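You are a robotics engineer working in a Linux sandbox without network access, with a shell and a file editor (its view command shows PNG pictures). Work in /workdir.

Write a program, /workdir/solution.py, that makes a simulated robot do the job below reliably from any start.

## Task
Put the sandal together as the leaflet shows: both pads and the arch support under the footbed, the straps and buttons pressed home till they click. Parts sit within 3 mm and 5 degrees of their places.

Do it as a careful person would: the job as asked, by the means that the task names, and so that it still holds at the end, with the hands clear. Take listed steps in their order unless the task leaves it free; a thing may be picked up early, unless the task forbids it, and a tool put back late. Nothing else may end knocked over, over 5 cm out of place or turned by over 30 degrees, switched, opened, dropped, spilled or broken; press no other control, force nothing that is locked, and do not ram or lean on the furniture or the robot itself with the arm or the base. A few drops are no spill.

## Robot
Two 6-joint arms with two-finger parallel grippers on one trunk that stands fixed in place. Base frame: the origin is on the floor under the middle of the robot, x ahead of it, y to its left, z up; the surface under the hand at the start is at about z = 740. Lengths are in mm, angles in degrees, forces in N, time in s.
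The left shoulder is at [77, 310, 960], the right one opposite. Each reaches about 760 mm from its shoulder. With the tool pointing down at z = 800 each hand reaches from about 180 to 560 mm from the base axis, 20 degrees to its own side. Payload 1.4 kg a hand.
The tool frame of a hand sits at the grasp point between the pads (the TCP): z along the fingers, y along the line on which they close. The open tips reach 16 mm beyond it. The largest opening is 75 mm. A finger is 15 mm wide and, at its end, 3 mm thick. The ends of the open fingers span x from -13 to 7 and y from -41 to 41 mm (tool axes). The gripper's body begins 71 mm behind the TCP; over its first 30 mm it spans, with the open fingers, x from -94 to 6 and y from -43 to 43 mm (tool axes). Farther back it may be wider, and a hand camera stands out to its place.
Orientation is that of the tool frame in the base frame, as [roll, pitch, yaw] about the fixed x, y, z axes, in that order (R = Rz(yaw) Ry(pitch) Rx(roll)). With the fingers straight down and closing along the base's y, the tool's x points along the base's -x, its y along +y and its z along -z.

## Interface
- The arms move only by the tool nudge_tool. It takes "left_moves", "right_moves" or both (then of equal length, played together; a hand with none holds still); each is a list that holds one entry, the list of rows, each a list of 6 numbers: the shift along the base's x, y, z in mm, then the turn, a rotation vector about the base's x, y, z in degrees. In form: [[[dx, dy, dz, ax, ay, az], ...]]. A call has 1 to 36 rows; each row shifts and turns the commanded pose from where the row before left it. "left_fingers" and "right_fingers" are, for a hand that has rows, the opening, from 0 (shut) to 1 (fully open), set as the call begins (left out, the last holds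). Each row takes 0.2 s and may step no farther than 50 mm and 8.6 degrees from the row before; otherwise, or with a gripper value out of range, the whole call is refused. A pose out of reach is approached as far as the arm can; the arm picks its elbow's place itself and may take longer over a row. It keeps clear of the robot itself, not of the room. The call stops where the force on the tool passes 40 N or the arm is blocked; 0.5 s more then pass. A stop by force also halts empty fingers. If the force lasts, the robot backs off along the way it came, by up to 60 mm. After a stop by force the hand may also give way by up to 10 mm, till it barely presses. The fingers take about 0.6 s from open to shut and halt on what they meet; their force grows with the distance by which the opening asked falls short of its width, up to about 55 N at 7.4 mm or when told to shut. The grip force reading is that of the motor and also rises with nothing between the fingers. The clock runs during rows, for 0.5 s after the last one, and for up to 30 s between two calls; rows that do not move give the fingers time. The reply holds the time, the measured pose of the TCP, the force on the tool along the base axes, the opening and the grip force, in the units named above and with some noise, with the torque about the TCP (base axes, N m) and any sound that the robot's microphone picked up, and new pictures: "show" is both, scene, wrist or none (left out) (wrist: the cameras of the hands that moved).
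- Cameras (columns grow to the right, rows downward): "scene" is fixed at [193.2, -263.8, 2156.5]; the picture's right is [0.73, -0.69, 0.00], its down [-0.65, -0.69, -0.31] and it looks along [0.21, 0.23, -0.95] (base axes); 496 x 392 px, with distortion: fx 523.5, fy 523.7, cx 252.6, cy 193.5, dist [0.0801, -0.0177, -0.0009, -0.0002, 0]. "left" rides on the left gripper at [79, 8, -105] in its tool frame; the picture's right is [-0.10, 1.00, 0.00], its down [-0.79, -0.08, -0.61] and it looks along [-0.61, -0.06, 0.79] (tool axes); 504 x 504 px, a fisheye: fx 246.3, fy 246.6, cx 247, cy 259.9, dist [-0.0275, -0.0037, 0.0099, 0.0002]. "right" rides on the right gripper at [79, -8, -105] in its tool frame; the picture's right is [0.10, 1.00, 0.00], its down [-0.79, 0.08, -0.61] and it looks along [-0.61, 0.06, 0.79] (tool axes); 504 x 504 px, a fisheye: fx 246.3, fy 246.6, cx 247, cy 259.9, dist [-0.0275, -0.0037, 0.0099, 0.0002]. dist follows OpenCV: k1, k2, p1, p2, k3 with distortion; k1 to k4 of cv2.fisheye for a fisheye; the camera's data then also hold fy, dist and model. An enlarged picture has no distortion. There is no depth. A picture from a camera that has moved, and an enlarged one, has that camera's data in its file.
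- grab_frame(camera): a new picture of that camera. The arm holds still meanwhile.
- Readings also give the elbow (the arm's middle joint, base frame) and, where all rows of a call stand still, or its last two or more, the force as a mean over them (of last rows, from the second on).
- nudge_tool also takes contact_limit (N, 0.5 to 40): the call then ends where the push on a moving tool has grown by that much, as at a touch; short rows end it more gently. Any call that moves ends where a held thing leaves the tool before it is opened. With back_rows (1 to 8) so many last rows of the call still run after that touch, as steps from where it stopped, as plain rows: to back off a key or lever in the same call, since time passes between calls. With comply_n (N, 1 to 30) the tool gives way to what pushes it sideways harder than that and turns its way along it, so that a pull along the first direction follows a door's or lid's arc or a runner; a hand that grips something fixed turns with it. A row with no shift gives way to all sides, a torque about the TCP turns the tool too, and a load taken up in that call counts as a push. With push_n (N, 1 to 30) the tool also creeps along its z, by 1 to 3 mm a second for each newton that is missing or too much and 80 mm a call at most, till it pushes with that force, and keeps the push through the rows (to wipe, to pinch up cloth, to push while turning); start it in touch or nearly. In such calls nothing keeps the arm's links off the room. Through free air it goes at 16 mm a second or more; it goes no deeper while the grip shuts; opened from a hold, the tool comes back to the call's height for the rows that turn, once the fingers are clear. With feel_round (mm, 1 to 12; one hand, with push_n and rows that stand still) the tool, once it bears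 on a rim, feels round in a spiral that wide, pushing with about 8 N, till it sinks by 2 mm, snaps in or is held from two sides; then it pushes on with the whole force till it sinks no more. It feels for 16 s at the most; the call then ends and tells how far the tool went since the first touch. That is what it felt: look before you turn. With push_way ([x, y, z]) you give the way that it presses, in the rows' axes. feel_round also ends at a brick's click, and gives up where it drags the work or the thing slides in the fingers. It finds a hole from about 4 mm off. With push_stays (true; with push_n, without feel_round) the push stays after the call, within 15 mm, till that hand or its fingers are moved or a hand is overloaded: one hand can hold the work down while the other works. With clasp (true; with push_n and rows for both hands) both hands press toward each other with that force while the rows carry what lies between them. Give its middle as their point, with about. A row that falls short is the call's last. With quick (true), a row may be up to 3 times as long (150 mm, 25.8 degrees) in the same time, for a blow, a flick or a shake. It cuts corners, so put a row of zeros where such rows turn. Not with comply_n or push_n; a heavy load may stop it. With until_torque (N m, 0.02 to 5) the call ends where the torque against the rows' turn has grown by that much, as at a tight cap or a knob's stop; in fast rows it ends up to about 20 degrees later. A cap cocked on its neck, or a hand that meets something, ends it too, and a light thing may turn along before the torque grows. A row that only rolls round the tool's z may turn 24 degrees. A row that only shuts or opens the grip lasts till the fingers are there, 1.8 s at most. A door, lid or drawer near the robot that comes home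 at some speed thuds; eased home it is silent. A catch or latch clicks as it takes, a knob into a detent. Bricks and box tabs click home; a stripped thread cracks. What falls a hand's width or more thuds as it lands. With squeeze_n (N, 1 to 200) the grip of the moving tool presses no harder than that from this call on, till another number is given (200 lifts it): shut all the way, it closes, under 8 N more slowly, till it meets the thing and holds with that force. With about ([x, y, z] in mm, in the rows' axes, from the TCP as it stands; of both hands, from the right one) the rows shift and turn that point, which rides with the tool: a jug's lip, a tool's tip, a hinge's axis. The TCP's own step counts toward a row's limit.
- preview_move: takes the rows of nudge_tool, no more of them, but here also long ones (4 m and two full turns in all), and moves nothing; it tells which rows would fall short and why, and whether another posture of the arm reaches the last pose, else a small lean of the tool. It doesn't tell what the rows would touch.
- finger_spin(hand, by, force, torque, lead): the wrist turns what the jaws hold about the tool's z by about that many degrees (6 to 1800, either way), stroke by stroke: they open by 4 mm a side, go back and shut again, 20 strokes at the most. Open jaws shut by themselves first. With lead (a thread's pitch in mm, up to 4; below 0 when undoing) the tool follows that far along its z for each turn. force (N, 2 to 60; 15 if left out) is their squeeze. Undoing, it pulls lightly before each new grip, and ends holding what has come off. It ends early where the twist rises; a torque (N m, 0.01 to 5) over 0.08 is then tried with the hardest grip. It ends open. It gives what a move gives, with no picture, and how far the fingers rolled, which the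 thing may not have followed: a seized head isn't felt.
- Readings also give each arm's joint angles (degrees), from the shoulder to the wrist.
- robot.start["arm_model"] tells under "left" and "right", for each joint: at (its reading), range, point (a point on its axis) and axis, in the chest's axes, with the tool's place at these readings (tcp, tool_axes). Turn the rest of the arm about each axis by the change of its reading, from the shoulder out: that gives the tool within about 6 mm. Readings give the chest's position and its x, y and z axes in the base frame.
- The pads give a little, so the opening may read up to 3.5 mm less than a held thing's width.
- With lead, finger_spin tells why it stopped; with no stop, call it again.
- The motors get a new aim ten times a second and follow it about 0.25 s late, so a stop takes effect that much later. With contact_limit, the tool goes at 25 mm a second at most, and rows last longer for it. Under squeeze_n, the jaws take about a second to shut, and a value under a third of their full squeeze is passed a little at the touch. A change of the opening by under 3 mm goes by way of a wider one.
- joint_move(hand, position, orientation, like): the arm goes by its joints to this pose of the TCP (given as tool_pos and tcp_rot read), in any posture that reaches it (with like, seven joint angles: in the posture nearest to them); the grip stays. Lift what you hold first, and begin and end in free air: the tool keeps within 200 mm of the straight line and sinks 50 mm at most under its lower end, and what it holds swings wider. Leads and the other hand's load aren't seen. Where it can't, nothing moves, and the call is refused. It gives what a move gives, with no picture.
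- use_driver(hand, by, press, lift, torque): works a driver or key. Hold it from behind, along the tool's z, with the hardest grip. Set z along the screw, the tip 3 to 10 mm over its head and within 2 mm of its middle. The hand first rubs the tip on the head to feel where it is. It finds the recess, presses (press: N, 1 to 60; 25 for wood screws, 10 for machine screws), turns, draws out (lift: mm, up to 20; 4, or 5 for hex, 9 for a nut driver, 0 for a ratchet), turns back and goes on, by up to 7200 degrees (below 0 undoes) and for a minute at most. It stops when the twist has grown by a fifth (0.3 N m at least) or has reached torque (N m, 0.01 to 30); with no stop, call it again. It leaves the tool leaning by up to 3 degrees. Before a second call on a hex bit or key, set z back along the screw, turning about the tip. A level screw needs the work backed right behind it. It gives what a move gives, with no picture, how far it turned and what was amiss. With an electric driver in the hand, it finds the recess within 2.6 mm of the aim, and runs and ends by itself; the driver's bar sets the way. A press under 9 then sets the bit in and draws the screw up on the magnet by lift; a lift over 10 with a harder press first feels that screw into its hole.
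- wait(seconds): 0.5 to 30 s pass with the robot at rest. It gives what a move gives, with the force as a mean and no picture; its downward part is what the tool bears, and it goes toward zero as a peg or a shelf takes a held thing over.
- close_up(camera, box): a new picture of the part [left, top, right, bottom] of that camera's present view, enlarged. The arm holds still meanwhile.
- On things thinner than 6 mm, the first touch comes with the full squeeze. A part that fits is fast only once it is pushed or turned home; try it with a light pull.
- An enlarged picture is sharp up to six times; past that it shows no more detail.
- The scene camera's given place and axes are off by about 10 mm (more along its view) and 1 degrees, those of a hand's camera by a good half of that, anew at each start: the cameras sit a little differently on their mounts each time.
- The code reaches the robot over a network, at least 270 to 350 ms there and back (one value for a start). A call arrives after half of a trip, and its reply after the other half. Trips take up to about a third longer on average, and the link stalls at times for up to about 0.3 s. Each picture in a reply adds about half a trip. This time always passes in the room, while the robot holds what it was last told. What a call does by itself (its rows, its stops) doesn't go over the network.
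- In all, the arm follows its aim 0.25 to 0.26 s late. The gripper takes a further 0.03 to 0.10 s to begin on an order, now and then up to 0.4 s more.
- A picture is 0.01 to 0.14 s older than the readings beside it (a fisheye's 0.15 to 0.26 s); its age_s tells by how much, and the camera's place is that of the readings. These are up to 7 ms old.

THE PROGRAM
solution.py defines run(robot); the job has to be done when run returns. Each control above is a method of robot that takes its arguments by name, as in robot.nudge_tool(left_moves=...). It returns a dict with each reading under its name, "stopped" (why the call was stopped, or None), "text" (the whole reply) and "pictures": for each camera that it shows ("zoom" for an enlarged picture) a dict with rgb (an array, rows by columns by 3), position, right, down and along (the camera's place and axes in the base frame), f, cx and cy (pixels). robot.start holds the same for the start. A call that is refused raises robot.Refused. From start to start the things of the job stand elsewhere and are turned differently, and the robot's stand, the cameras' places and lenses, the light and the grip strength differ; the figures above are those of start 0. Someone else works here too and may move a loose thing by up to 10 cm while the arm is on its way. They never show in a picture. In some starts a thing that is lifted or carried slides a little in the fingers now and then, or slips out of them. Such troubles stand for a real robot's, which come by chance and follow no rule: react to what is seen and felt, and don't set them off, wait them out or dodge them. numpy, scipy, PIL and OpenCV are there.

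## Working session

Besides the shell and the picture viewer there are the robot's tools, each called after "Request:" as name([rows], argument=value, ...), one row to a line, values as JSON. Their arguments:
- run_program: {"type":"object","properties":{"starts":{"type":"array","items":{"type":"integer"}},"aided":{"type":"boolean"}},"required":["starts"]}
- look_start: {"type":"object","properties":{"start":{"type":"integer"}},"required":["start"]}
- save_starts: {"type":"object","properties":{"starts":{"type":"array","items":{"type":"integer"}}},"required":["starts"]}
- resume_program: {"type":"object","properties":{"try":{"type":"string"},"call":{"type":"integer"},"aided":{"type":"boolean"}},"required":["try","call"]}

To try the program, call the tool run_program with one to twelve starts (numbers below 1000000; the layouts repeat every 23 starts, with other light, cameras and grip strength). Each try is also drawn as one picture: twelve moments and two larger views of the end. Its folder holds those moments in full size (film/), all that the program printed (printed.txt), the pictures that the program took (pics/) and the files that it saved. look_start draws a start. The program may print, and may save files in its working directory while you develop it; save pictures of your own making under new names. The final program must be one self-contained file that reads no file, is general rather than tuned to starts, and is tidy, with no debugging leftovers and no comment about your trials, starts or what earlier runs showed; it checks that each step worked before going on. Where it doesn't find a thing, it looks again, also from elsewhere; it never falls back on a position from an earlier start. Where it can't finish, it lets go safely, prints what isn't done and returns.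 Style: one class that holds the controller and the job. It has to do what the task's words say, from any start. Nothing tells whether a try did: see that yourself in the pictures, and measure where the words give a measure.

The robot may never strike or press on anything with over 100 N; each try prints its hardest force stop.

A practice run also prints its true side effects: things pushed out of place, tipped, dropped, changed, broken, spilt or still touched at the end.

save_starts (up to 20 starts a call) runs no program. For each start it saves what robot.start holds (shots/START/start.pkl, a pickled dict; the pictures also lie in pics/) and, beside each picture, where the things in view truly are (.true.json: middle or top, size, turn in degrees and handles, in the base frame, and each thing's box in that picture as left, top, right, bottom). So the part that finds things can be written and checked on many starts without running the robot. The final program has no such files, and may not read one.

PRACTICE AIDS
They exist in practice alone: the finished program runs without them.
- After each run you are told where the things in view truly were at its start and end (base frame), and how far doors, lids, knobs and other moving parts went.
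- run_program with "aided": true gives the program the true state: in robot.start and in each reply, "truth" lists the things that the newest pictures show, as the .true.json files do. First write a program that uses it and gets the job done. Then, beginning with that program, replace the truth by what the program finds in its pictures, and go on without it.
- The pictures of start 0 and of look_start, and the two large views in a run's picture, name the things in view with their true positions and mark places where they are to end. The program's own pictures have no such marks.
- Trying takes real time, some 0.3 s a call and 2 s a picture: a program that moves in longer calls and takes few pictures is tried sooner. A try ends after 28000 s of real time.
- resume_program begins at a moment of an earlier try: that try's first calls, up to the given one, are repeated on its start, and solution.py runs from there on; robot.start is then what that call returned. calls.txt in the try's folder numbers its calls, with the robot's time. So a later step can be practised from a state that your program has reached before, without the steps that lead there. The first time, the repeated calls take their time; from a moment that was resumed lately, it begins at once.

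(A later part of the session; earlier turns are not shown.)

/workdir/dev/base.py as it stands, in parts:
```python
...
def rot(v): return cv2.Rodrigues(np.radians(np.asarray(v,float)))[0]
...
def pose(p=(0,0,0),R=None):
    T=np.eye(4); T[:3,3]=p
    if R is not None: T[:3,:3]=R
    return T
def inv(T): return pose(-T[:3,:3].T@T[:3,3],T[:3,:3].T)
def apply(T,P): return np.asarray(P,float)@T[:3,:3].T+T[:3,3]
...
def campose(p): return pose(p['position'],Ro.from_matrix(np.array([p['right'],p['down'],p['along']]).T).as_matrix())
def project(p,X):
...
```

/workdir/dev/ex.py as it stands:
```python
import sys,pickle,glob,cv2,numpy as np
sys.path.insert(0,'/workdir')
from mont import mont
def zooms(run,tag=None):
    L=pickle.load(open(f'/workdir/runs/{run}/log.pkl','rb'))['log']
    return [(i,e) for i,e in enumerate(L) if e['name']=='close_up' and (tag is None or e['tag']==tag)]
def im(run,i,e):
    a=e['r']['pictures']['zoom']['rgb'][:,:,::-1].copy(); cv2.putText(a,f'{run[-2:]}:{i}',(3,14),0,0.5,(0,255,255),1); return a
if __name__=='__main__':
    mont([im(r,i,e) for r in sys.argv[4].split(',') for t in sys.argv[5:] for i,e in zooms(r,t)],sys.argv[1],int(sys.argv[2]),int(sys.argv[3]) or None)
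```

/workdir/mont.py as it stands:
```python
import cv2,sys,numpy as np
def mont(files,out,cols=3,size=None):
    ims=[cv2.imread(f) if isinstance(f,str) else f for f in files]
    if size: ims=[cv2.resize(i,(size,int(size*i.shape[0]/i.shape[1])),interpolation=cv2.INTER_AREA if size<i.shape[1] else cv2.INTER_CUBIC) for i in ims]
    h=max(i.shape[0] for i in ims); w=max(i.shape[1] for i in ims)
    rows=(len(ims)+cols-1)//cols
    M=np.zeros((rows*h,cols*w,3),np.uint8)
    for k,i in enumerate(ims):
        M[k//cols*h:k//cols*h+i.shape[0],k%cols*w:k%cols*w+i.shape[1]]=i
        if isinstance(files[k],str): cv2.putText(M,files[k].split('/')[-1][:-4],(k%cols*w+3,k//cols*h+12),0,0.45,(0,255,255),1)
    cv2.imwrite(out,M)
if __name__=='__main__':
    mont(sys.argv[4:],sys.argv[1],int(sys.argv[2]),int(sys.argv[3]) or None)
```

View /workdir/pics/a.png

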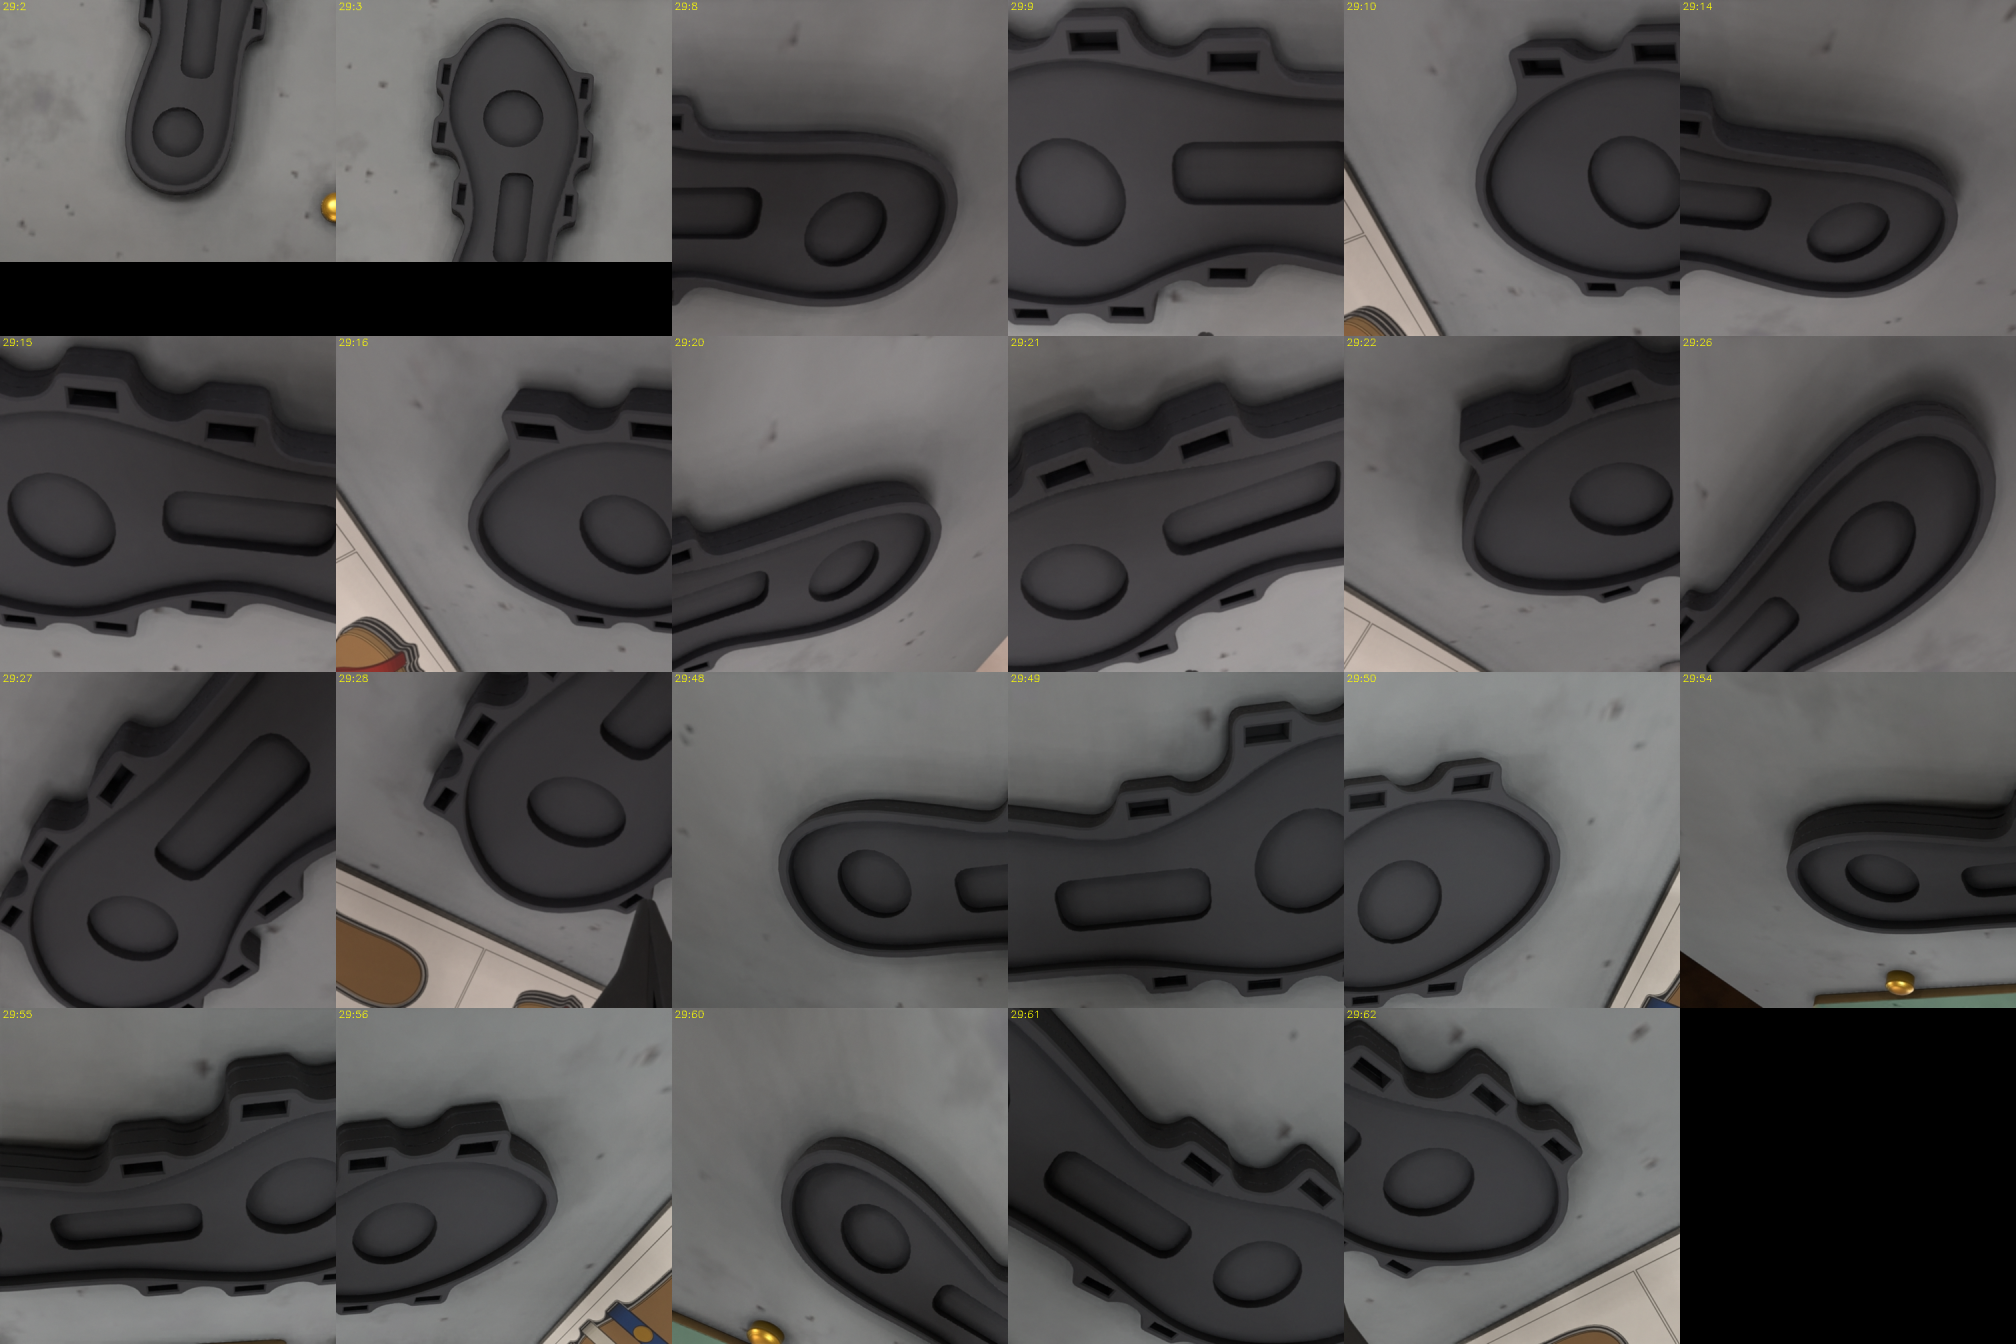

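View /workdir/pics/b.png

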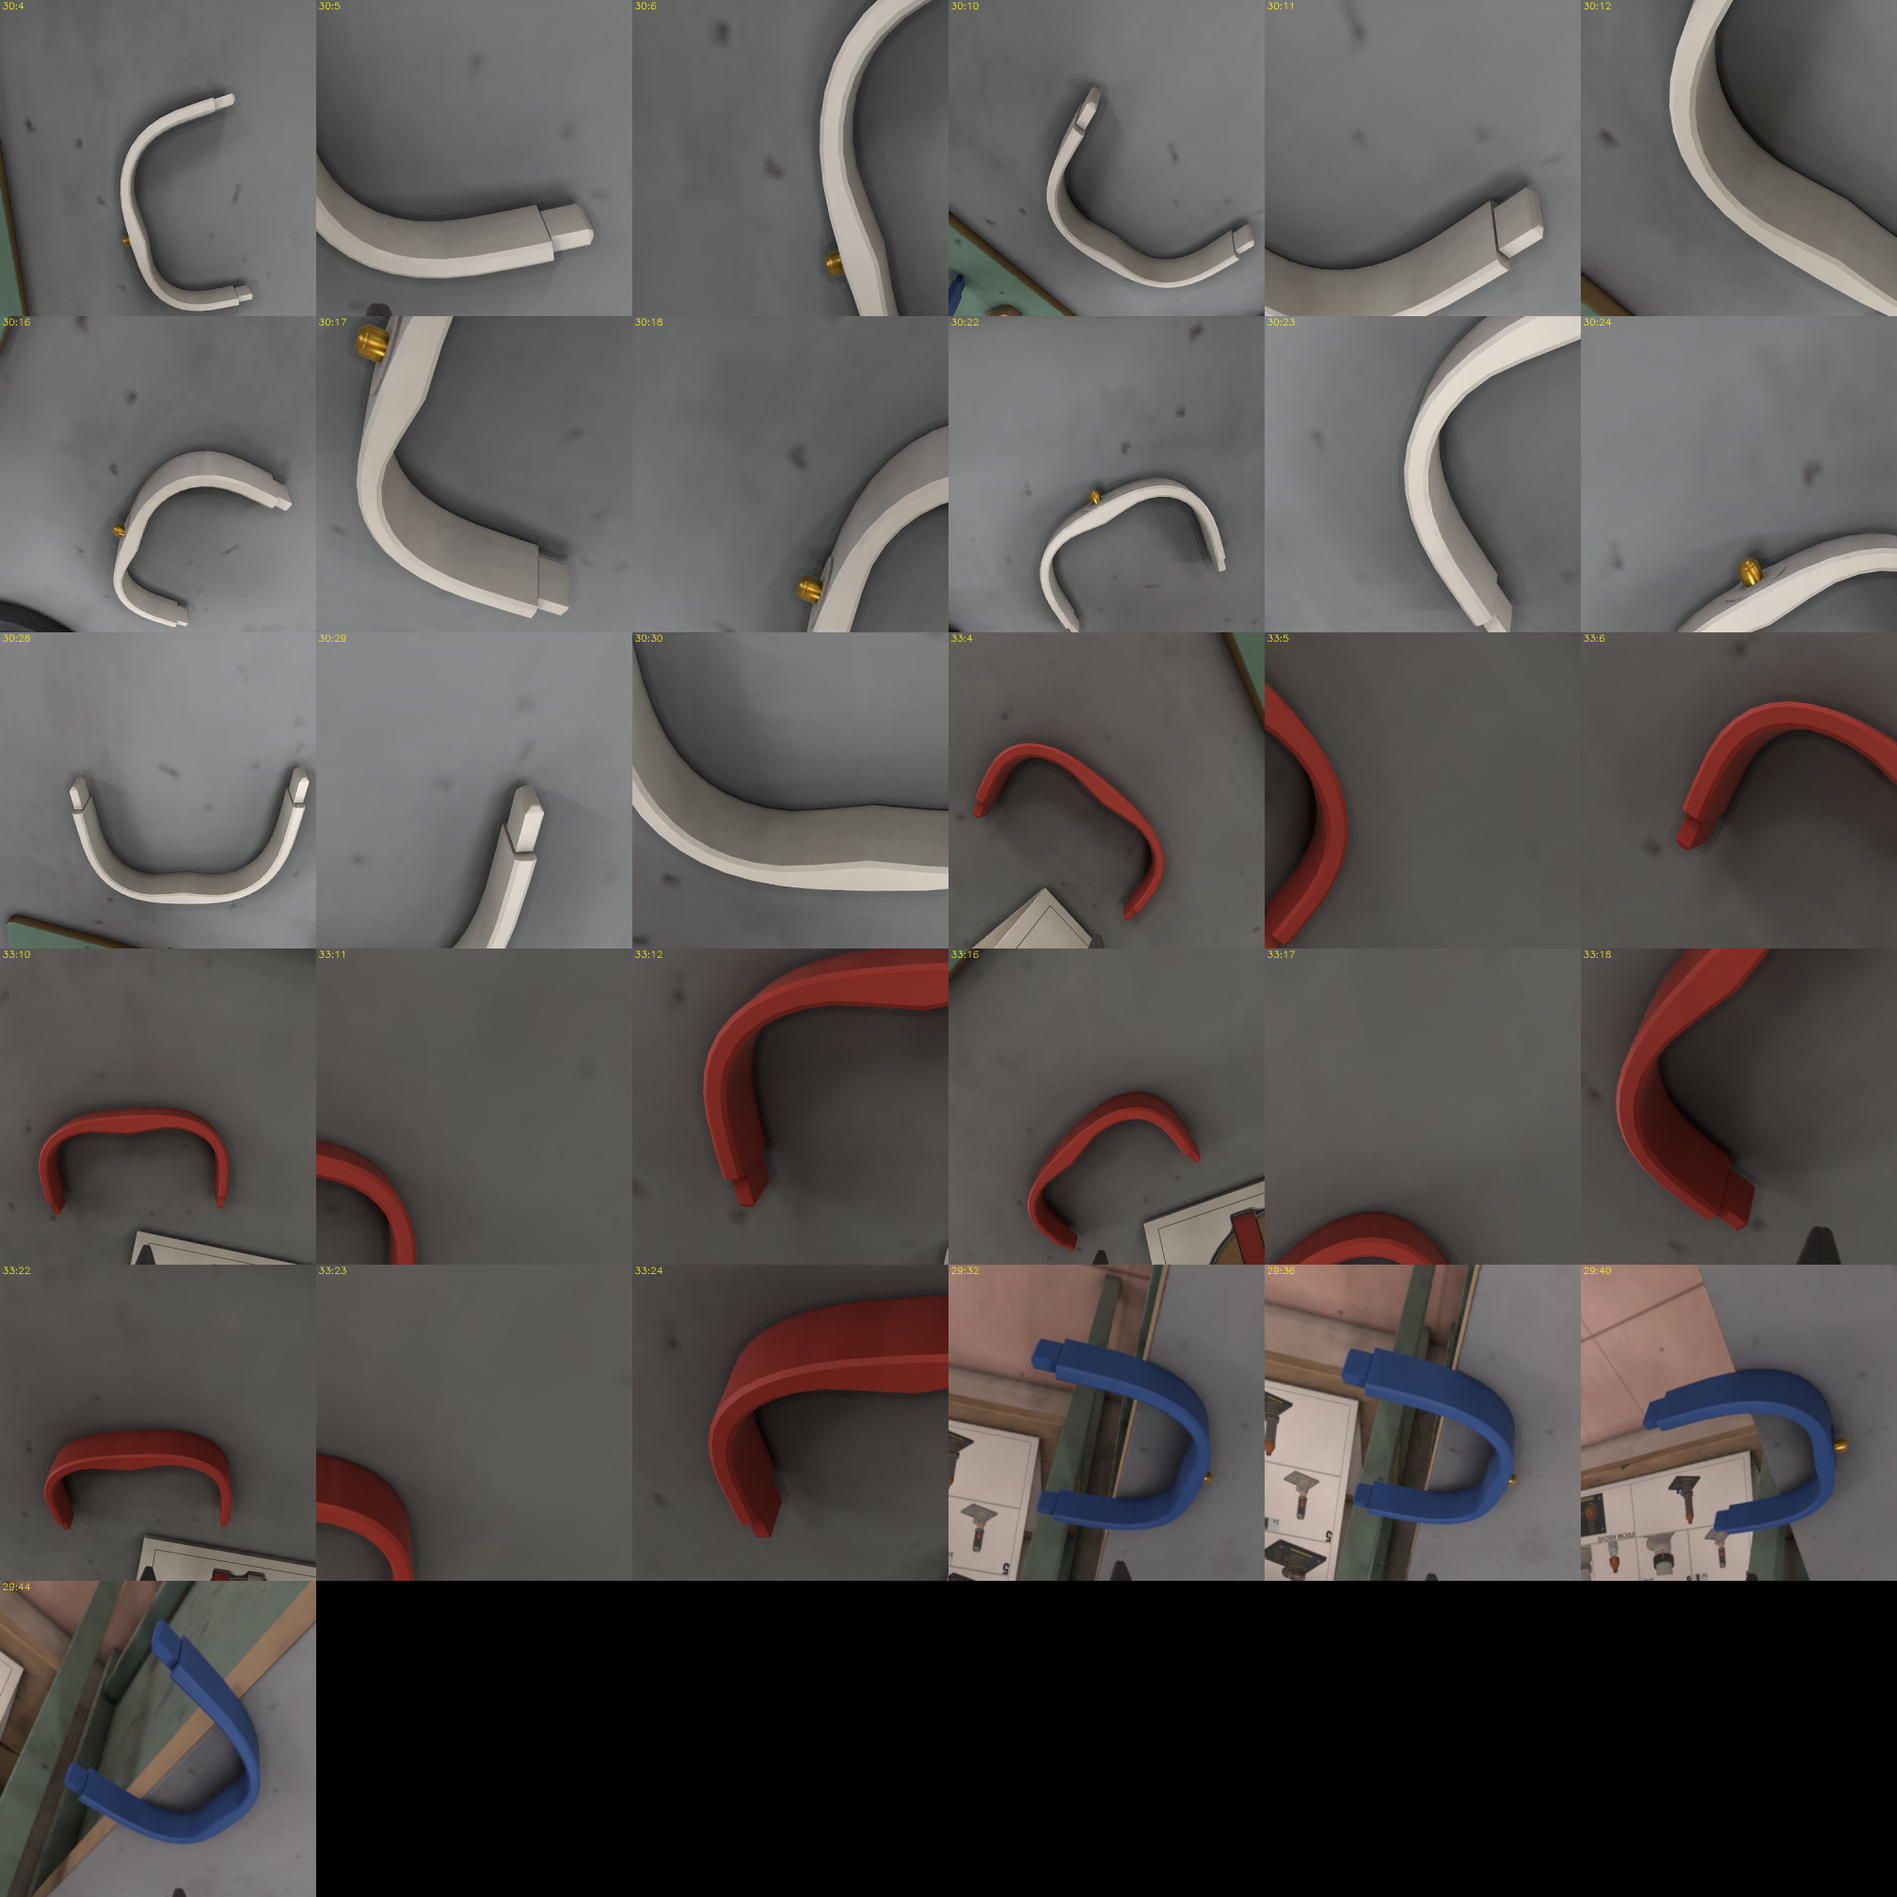

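```bash
cd /workdir; python3 - <<'E'
import sys; sys.path.insert(0,'dev')
from ex import *
def crop(run,i,x,y,w,g=1):
    e=dict(zooms(run))[i]; a=e['r']['pictures']['zoom']['rgb'][:,:,::-1][y:y+w,x:x+w]
    return cv2.resize(np.clip(a*float(g),0,255).astype('uint8'),(400,400),interpolation=cv2.INTER_CUBIC)
mont([crop('007_start29',9,60,0,160,2.5),crop('007_start29',49,300,20,160,2.5),crop('007_start29',55,320,60,160,2.5),crop('007_start29',8,280,180,220,2.5),
crop('007_start30',29,270,220,180),crop('007_start30',5,330,290,150),crop('007_start30',17,30,0,140),crop('007_start29',[i for i,e in zooms('007_start29','footbed')][-5],100,100,300)],'pics/a.png',4)
E
```

```text
(no output)
```

View /workdir/pics/a.png

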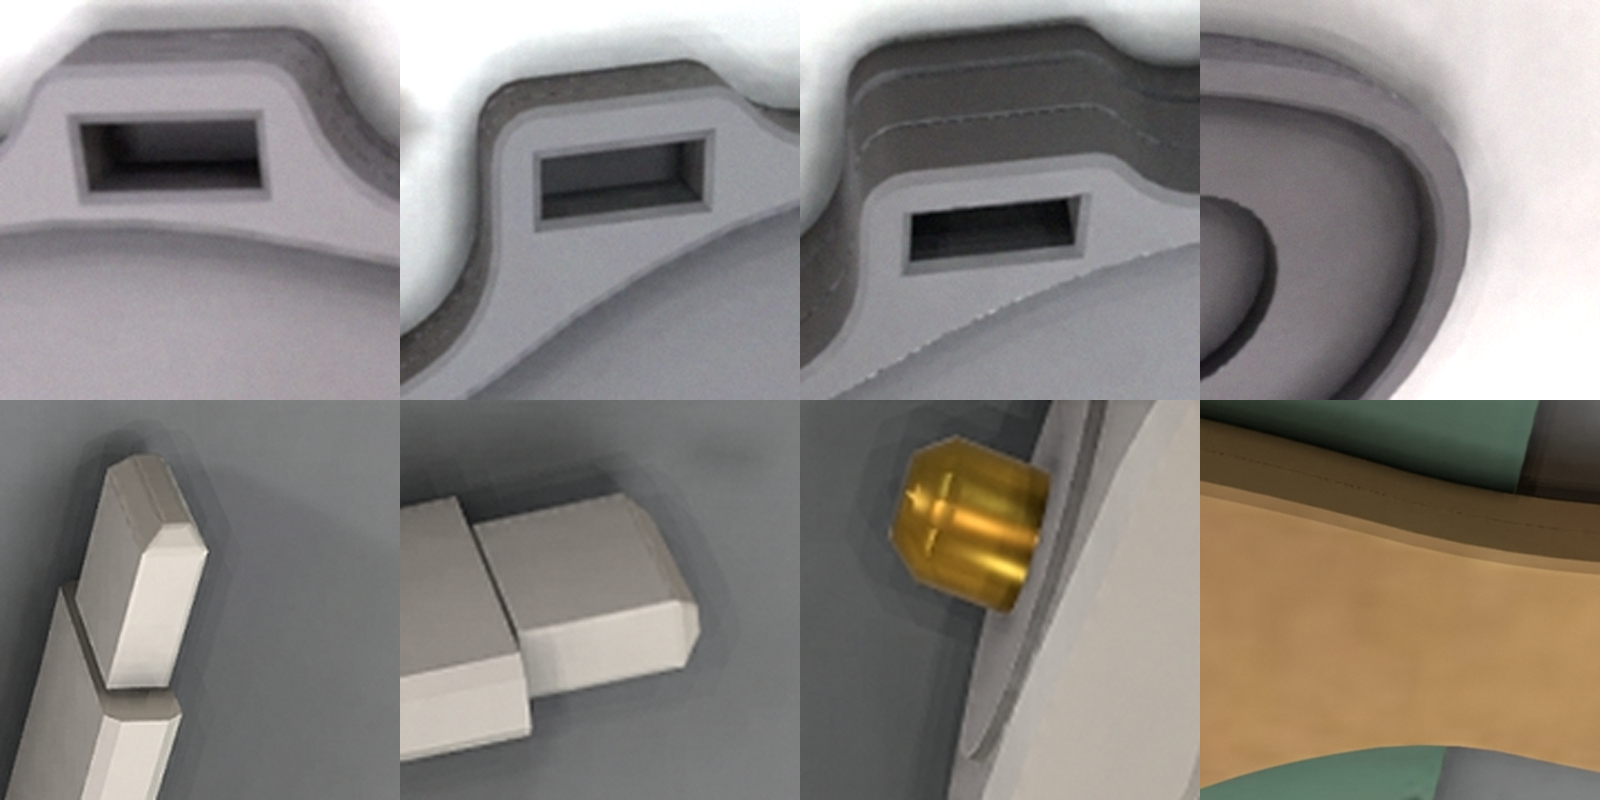

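```bash
cd /workdir; cat >> dev/ex.py <<'E'
from base import *
def rectify(p,F,x0,x1,y0,y1,s,C=None,g=1,grid=10):
    xs=np.arange(x0,x1,1/s); ys=np.arange(y1,y0,-1/s); X,Y=np.meshgrid(xs,ys)
    P=apply(inv(campose(p) if C is None else C)@F,np.c_[X.ravel(),Y.ravel(),0*X.ravel()])
    u=project(p,P).astype('float32').reshape(*X.shape,2)
    a=cv2.remap(np.clip(p['rgb'][:,:,::-1]*float(g),0,255).astype('uint8'),u[...,0],u[...,1],cv2.INTER_CUBIC)
    if grid:
        for x in range(x0//grid*grid,x1,grid):
            for y in range(y0//grid*grid,y1,grid): cv2.circle(a,(int((x-x0)*s),int((y1-y)*s)),2 if x%50==0 and y%50==0 else 1,(0,255,255) if x and y else (0,0,255),-1)
    return a
E
python3 - <<'E'
import sys; sys.path.insert(0,'dev')
from ex import *
Z=dict(zooms('007_start29')); P=lambda i:Z[i]['r']['pictures']['zoom']
F=pose([451,14.5,759],rot([0,0,2])); G=pose([503,426,767],rot([0,0,-179]))
a=np.maximum(rectify(P(2),F,-170,170,-90,90,4,g=2),rectify(P(3),F,-170,170,-90,90,4,g=2))
b=np.maximum(rectify(P(4),G,-170,170,-90,90,4),rectify(P(5),G,-170,170,-90,90,4))
cv2.imwrite('pics/a.png',np.vstack([a,b])); print(P(2)['position'])
E
```

```text
[ 171.3  -18.1 1898.4]
```

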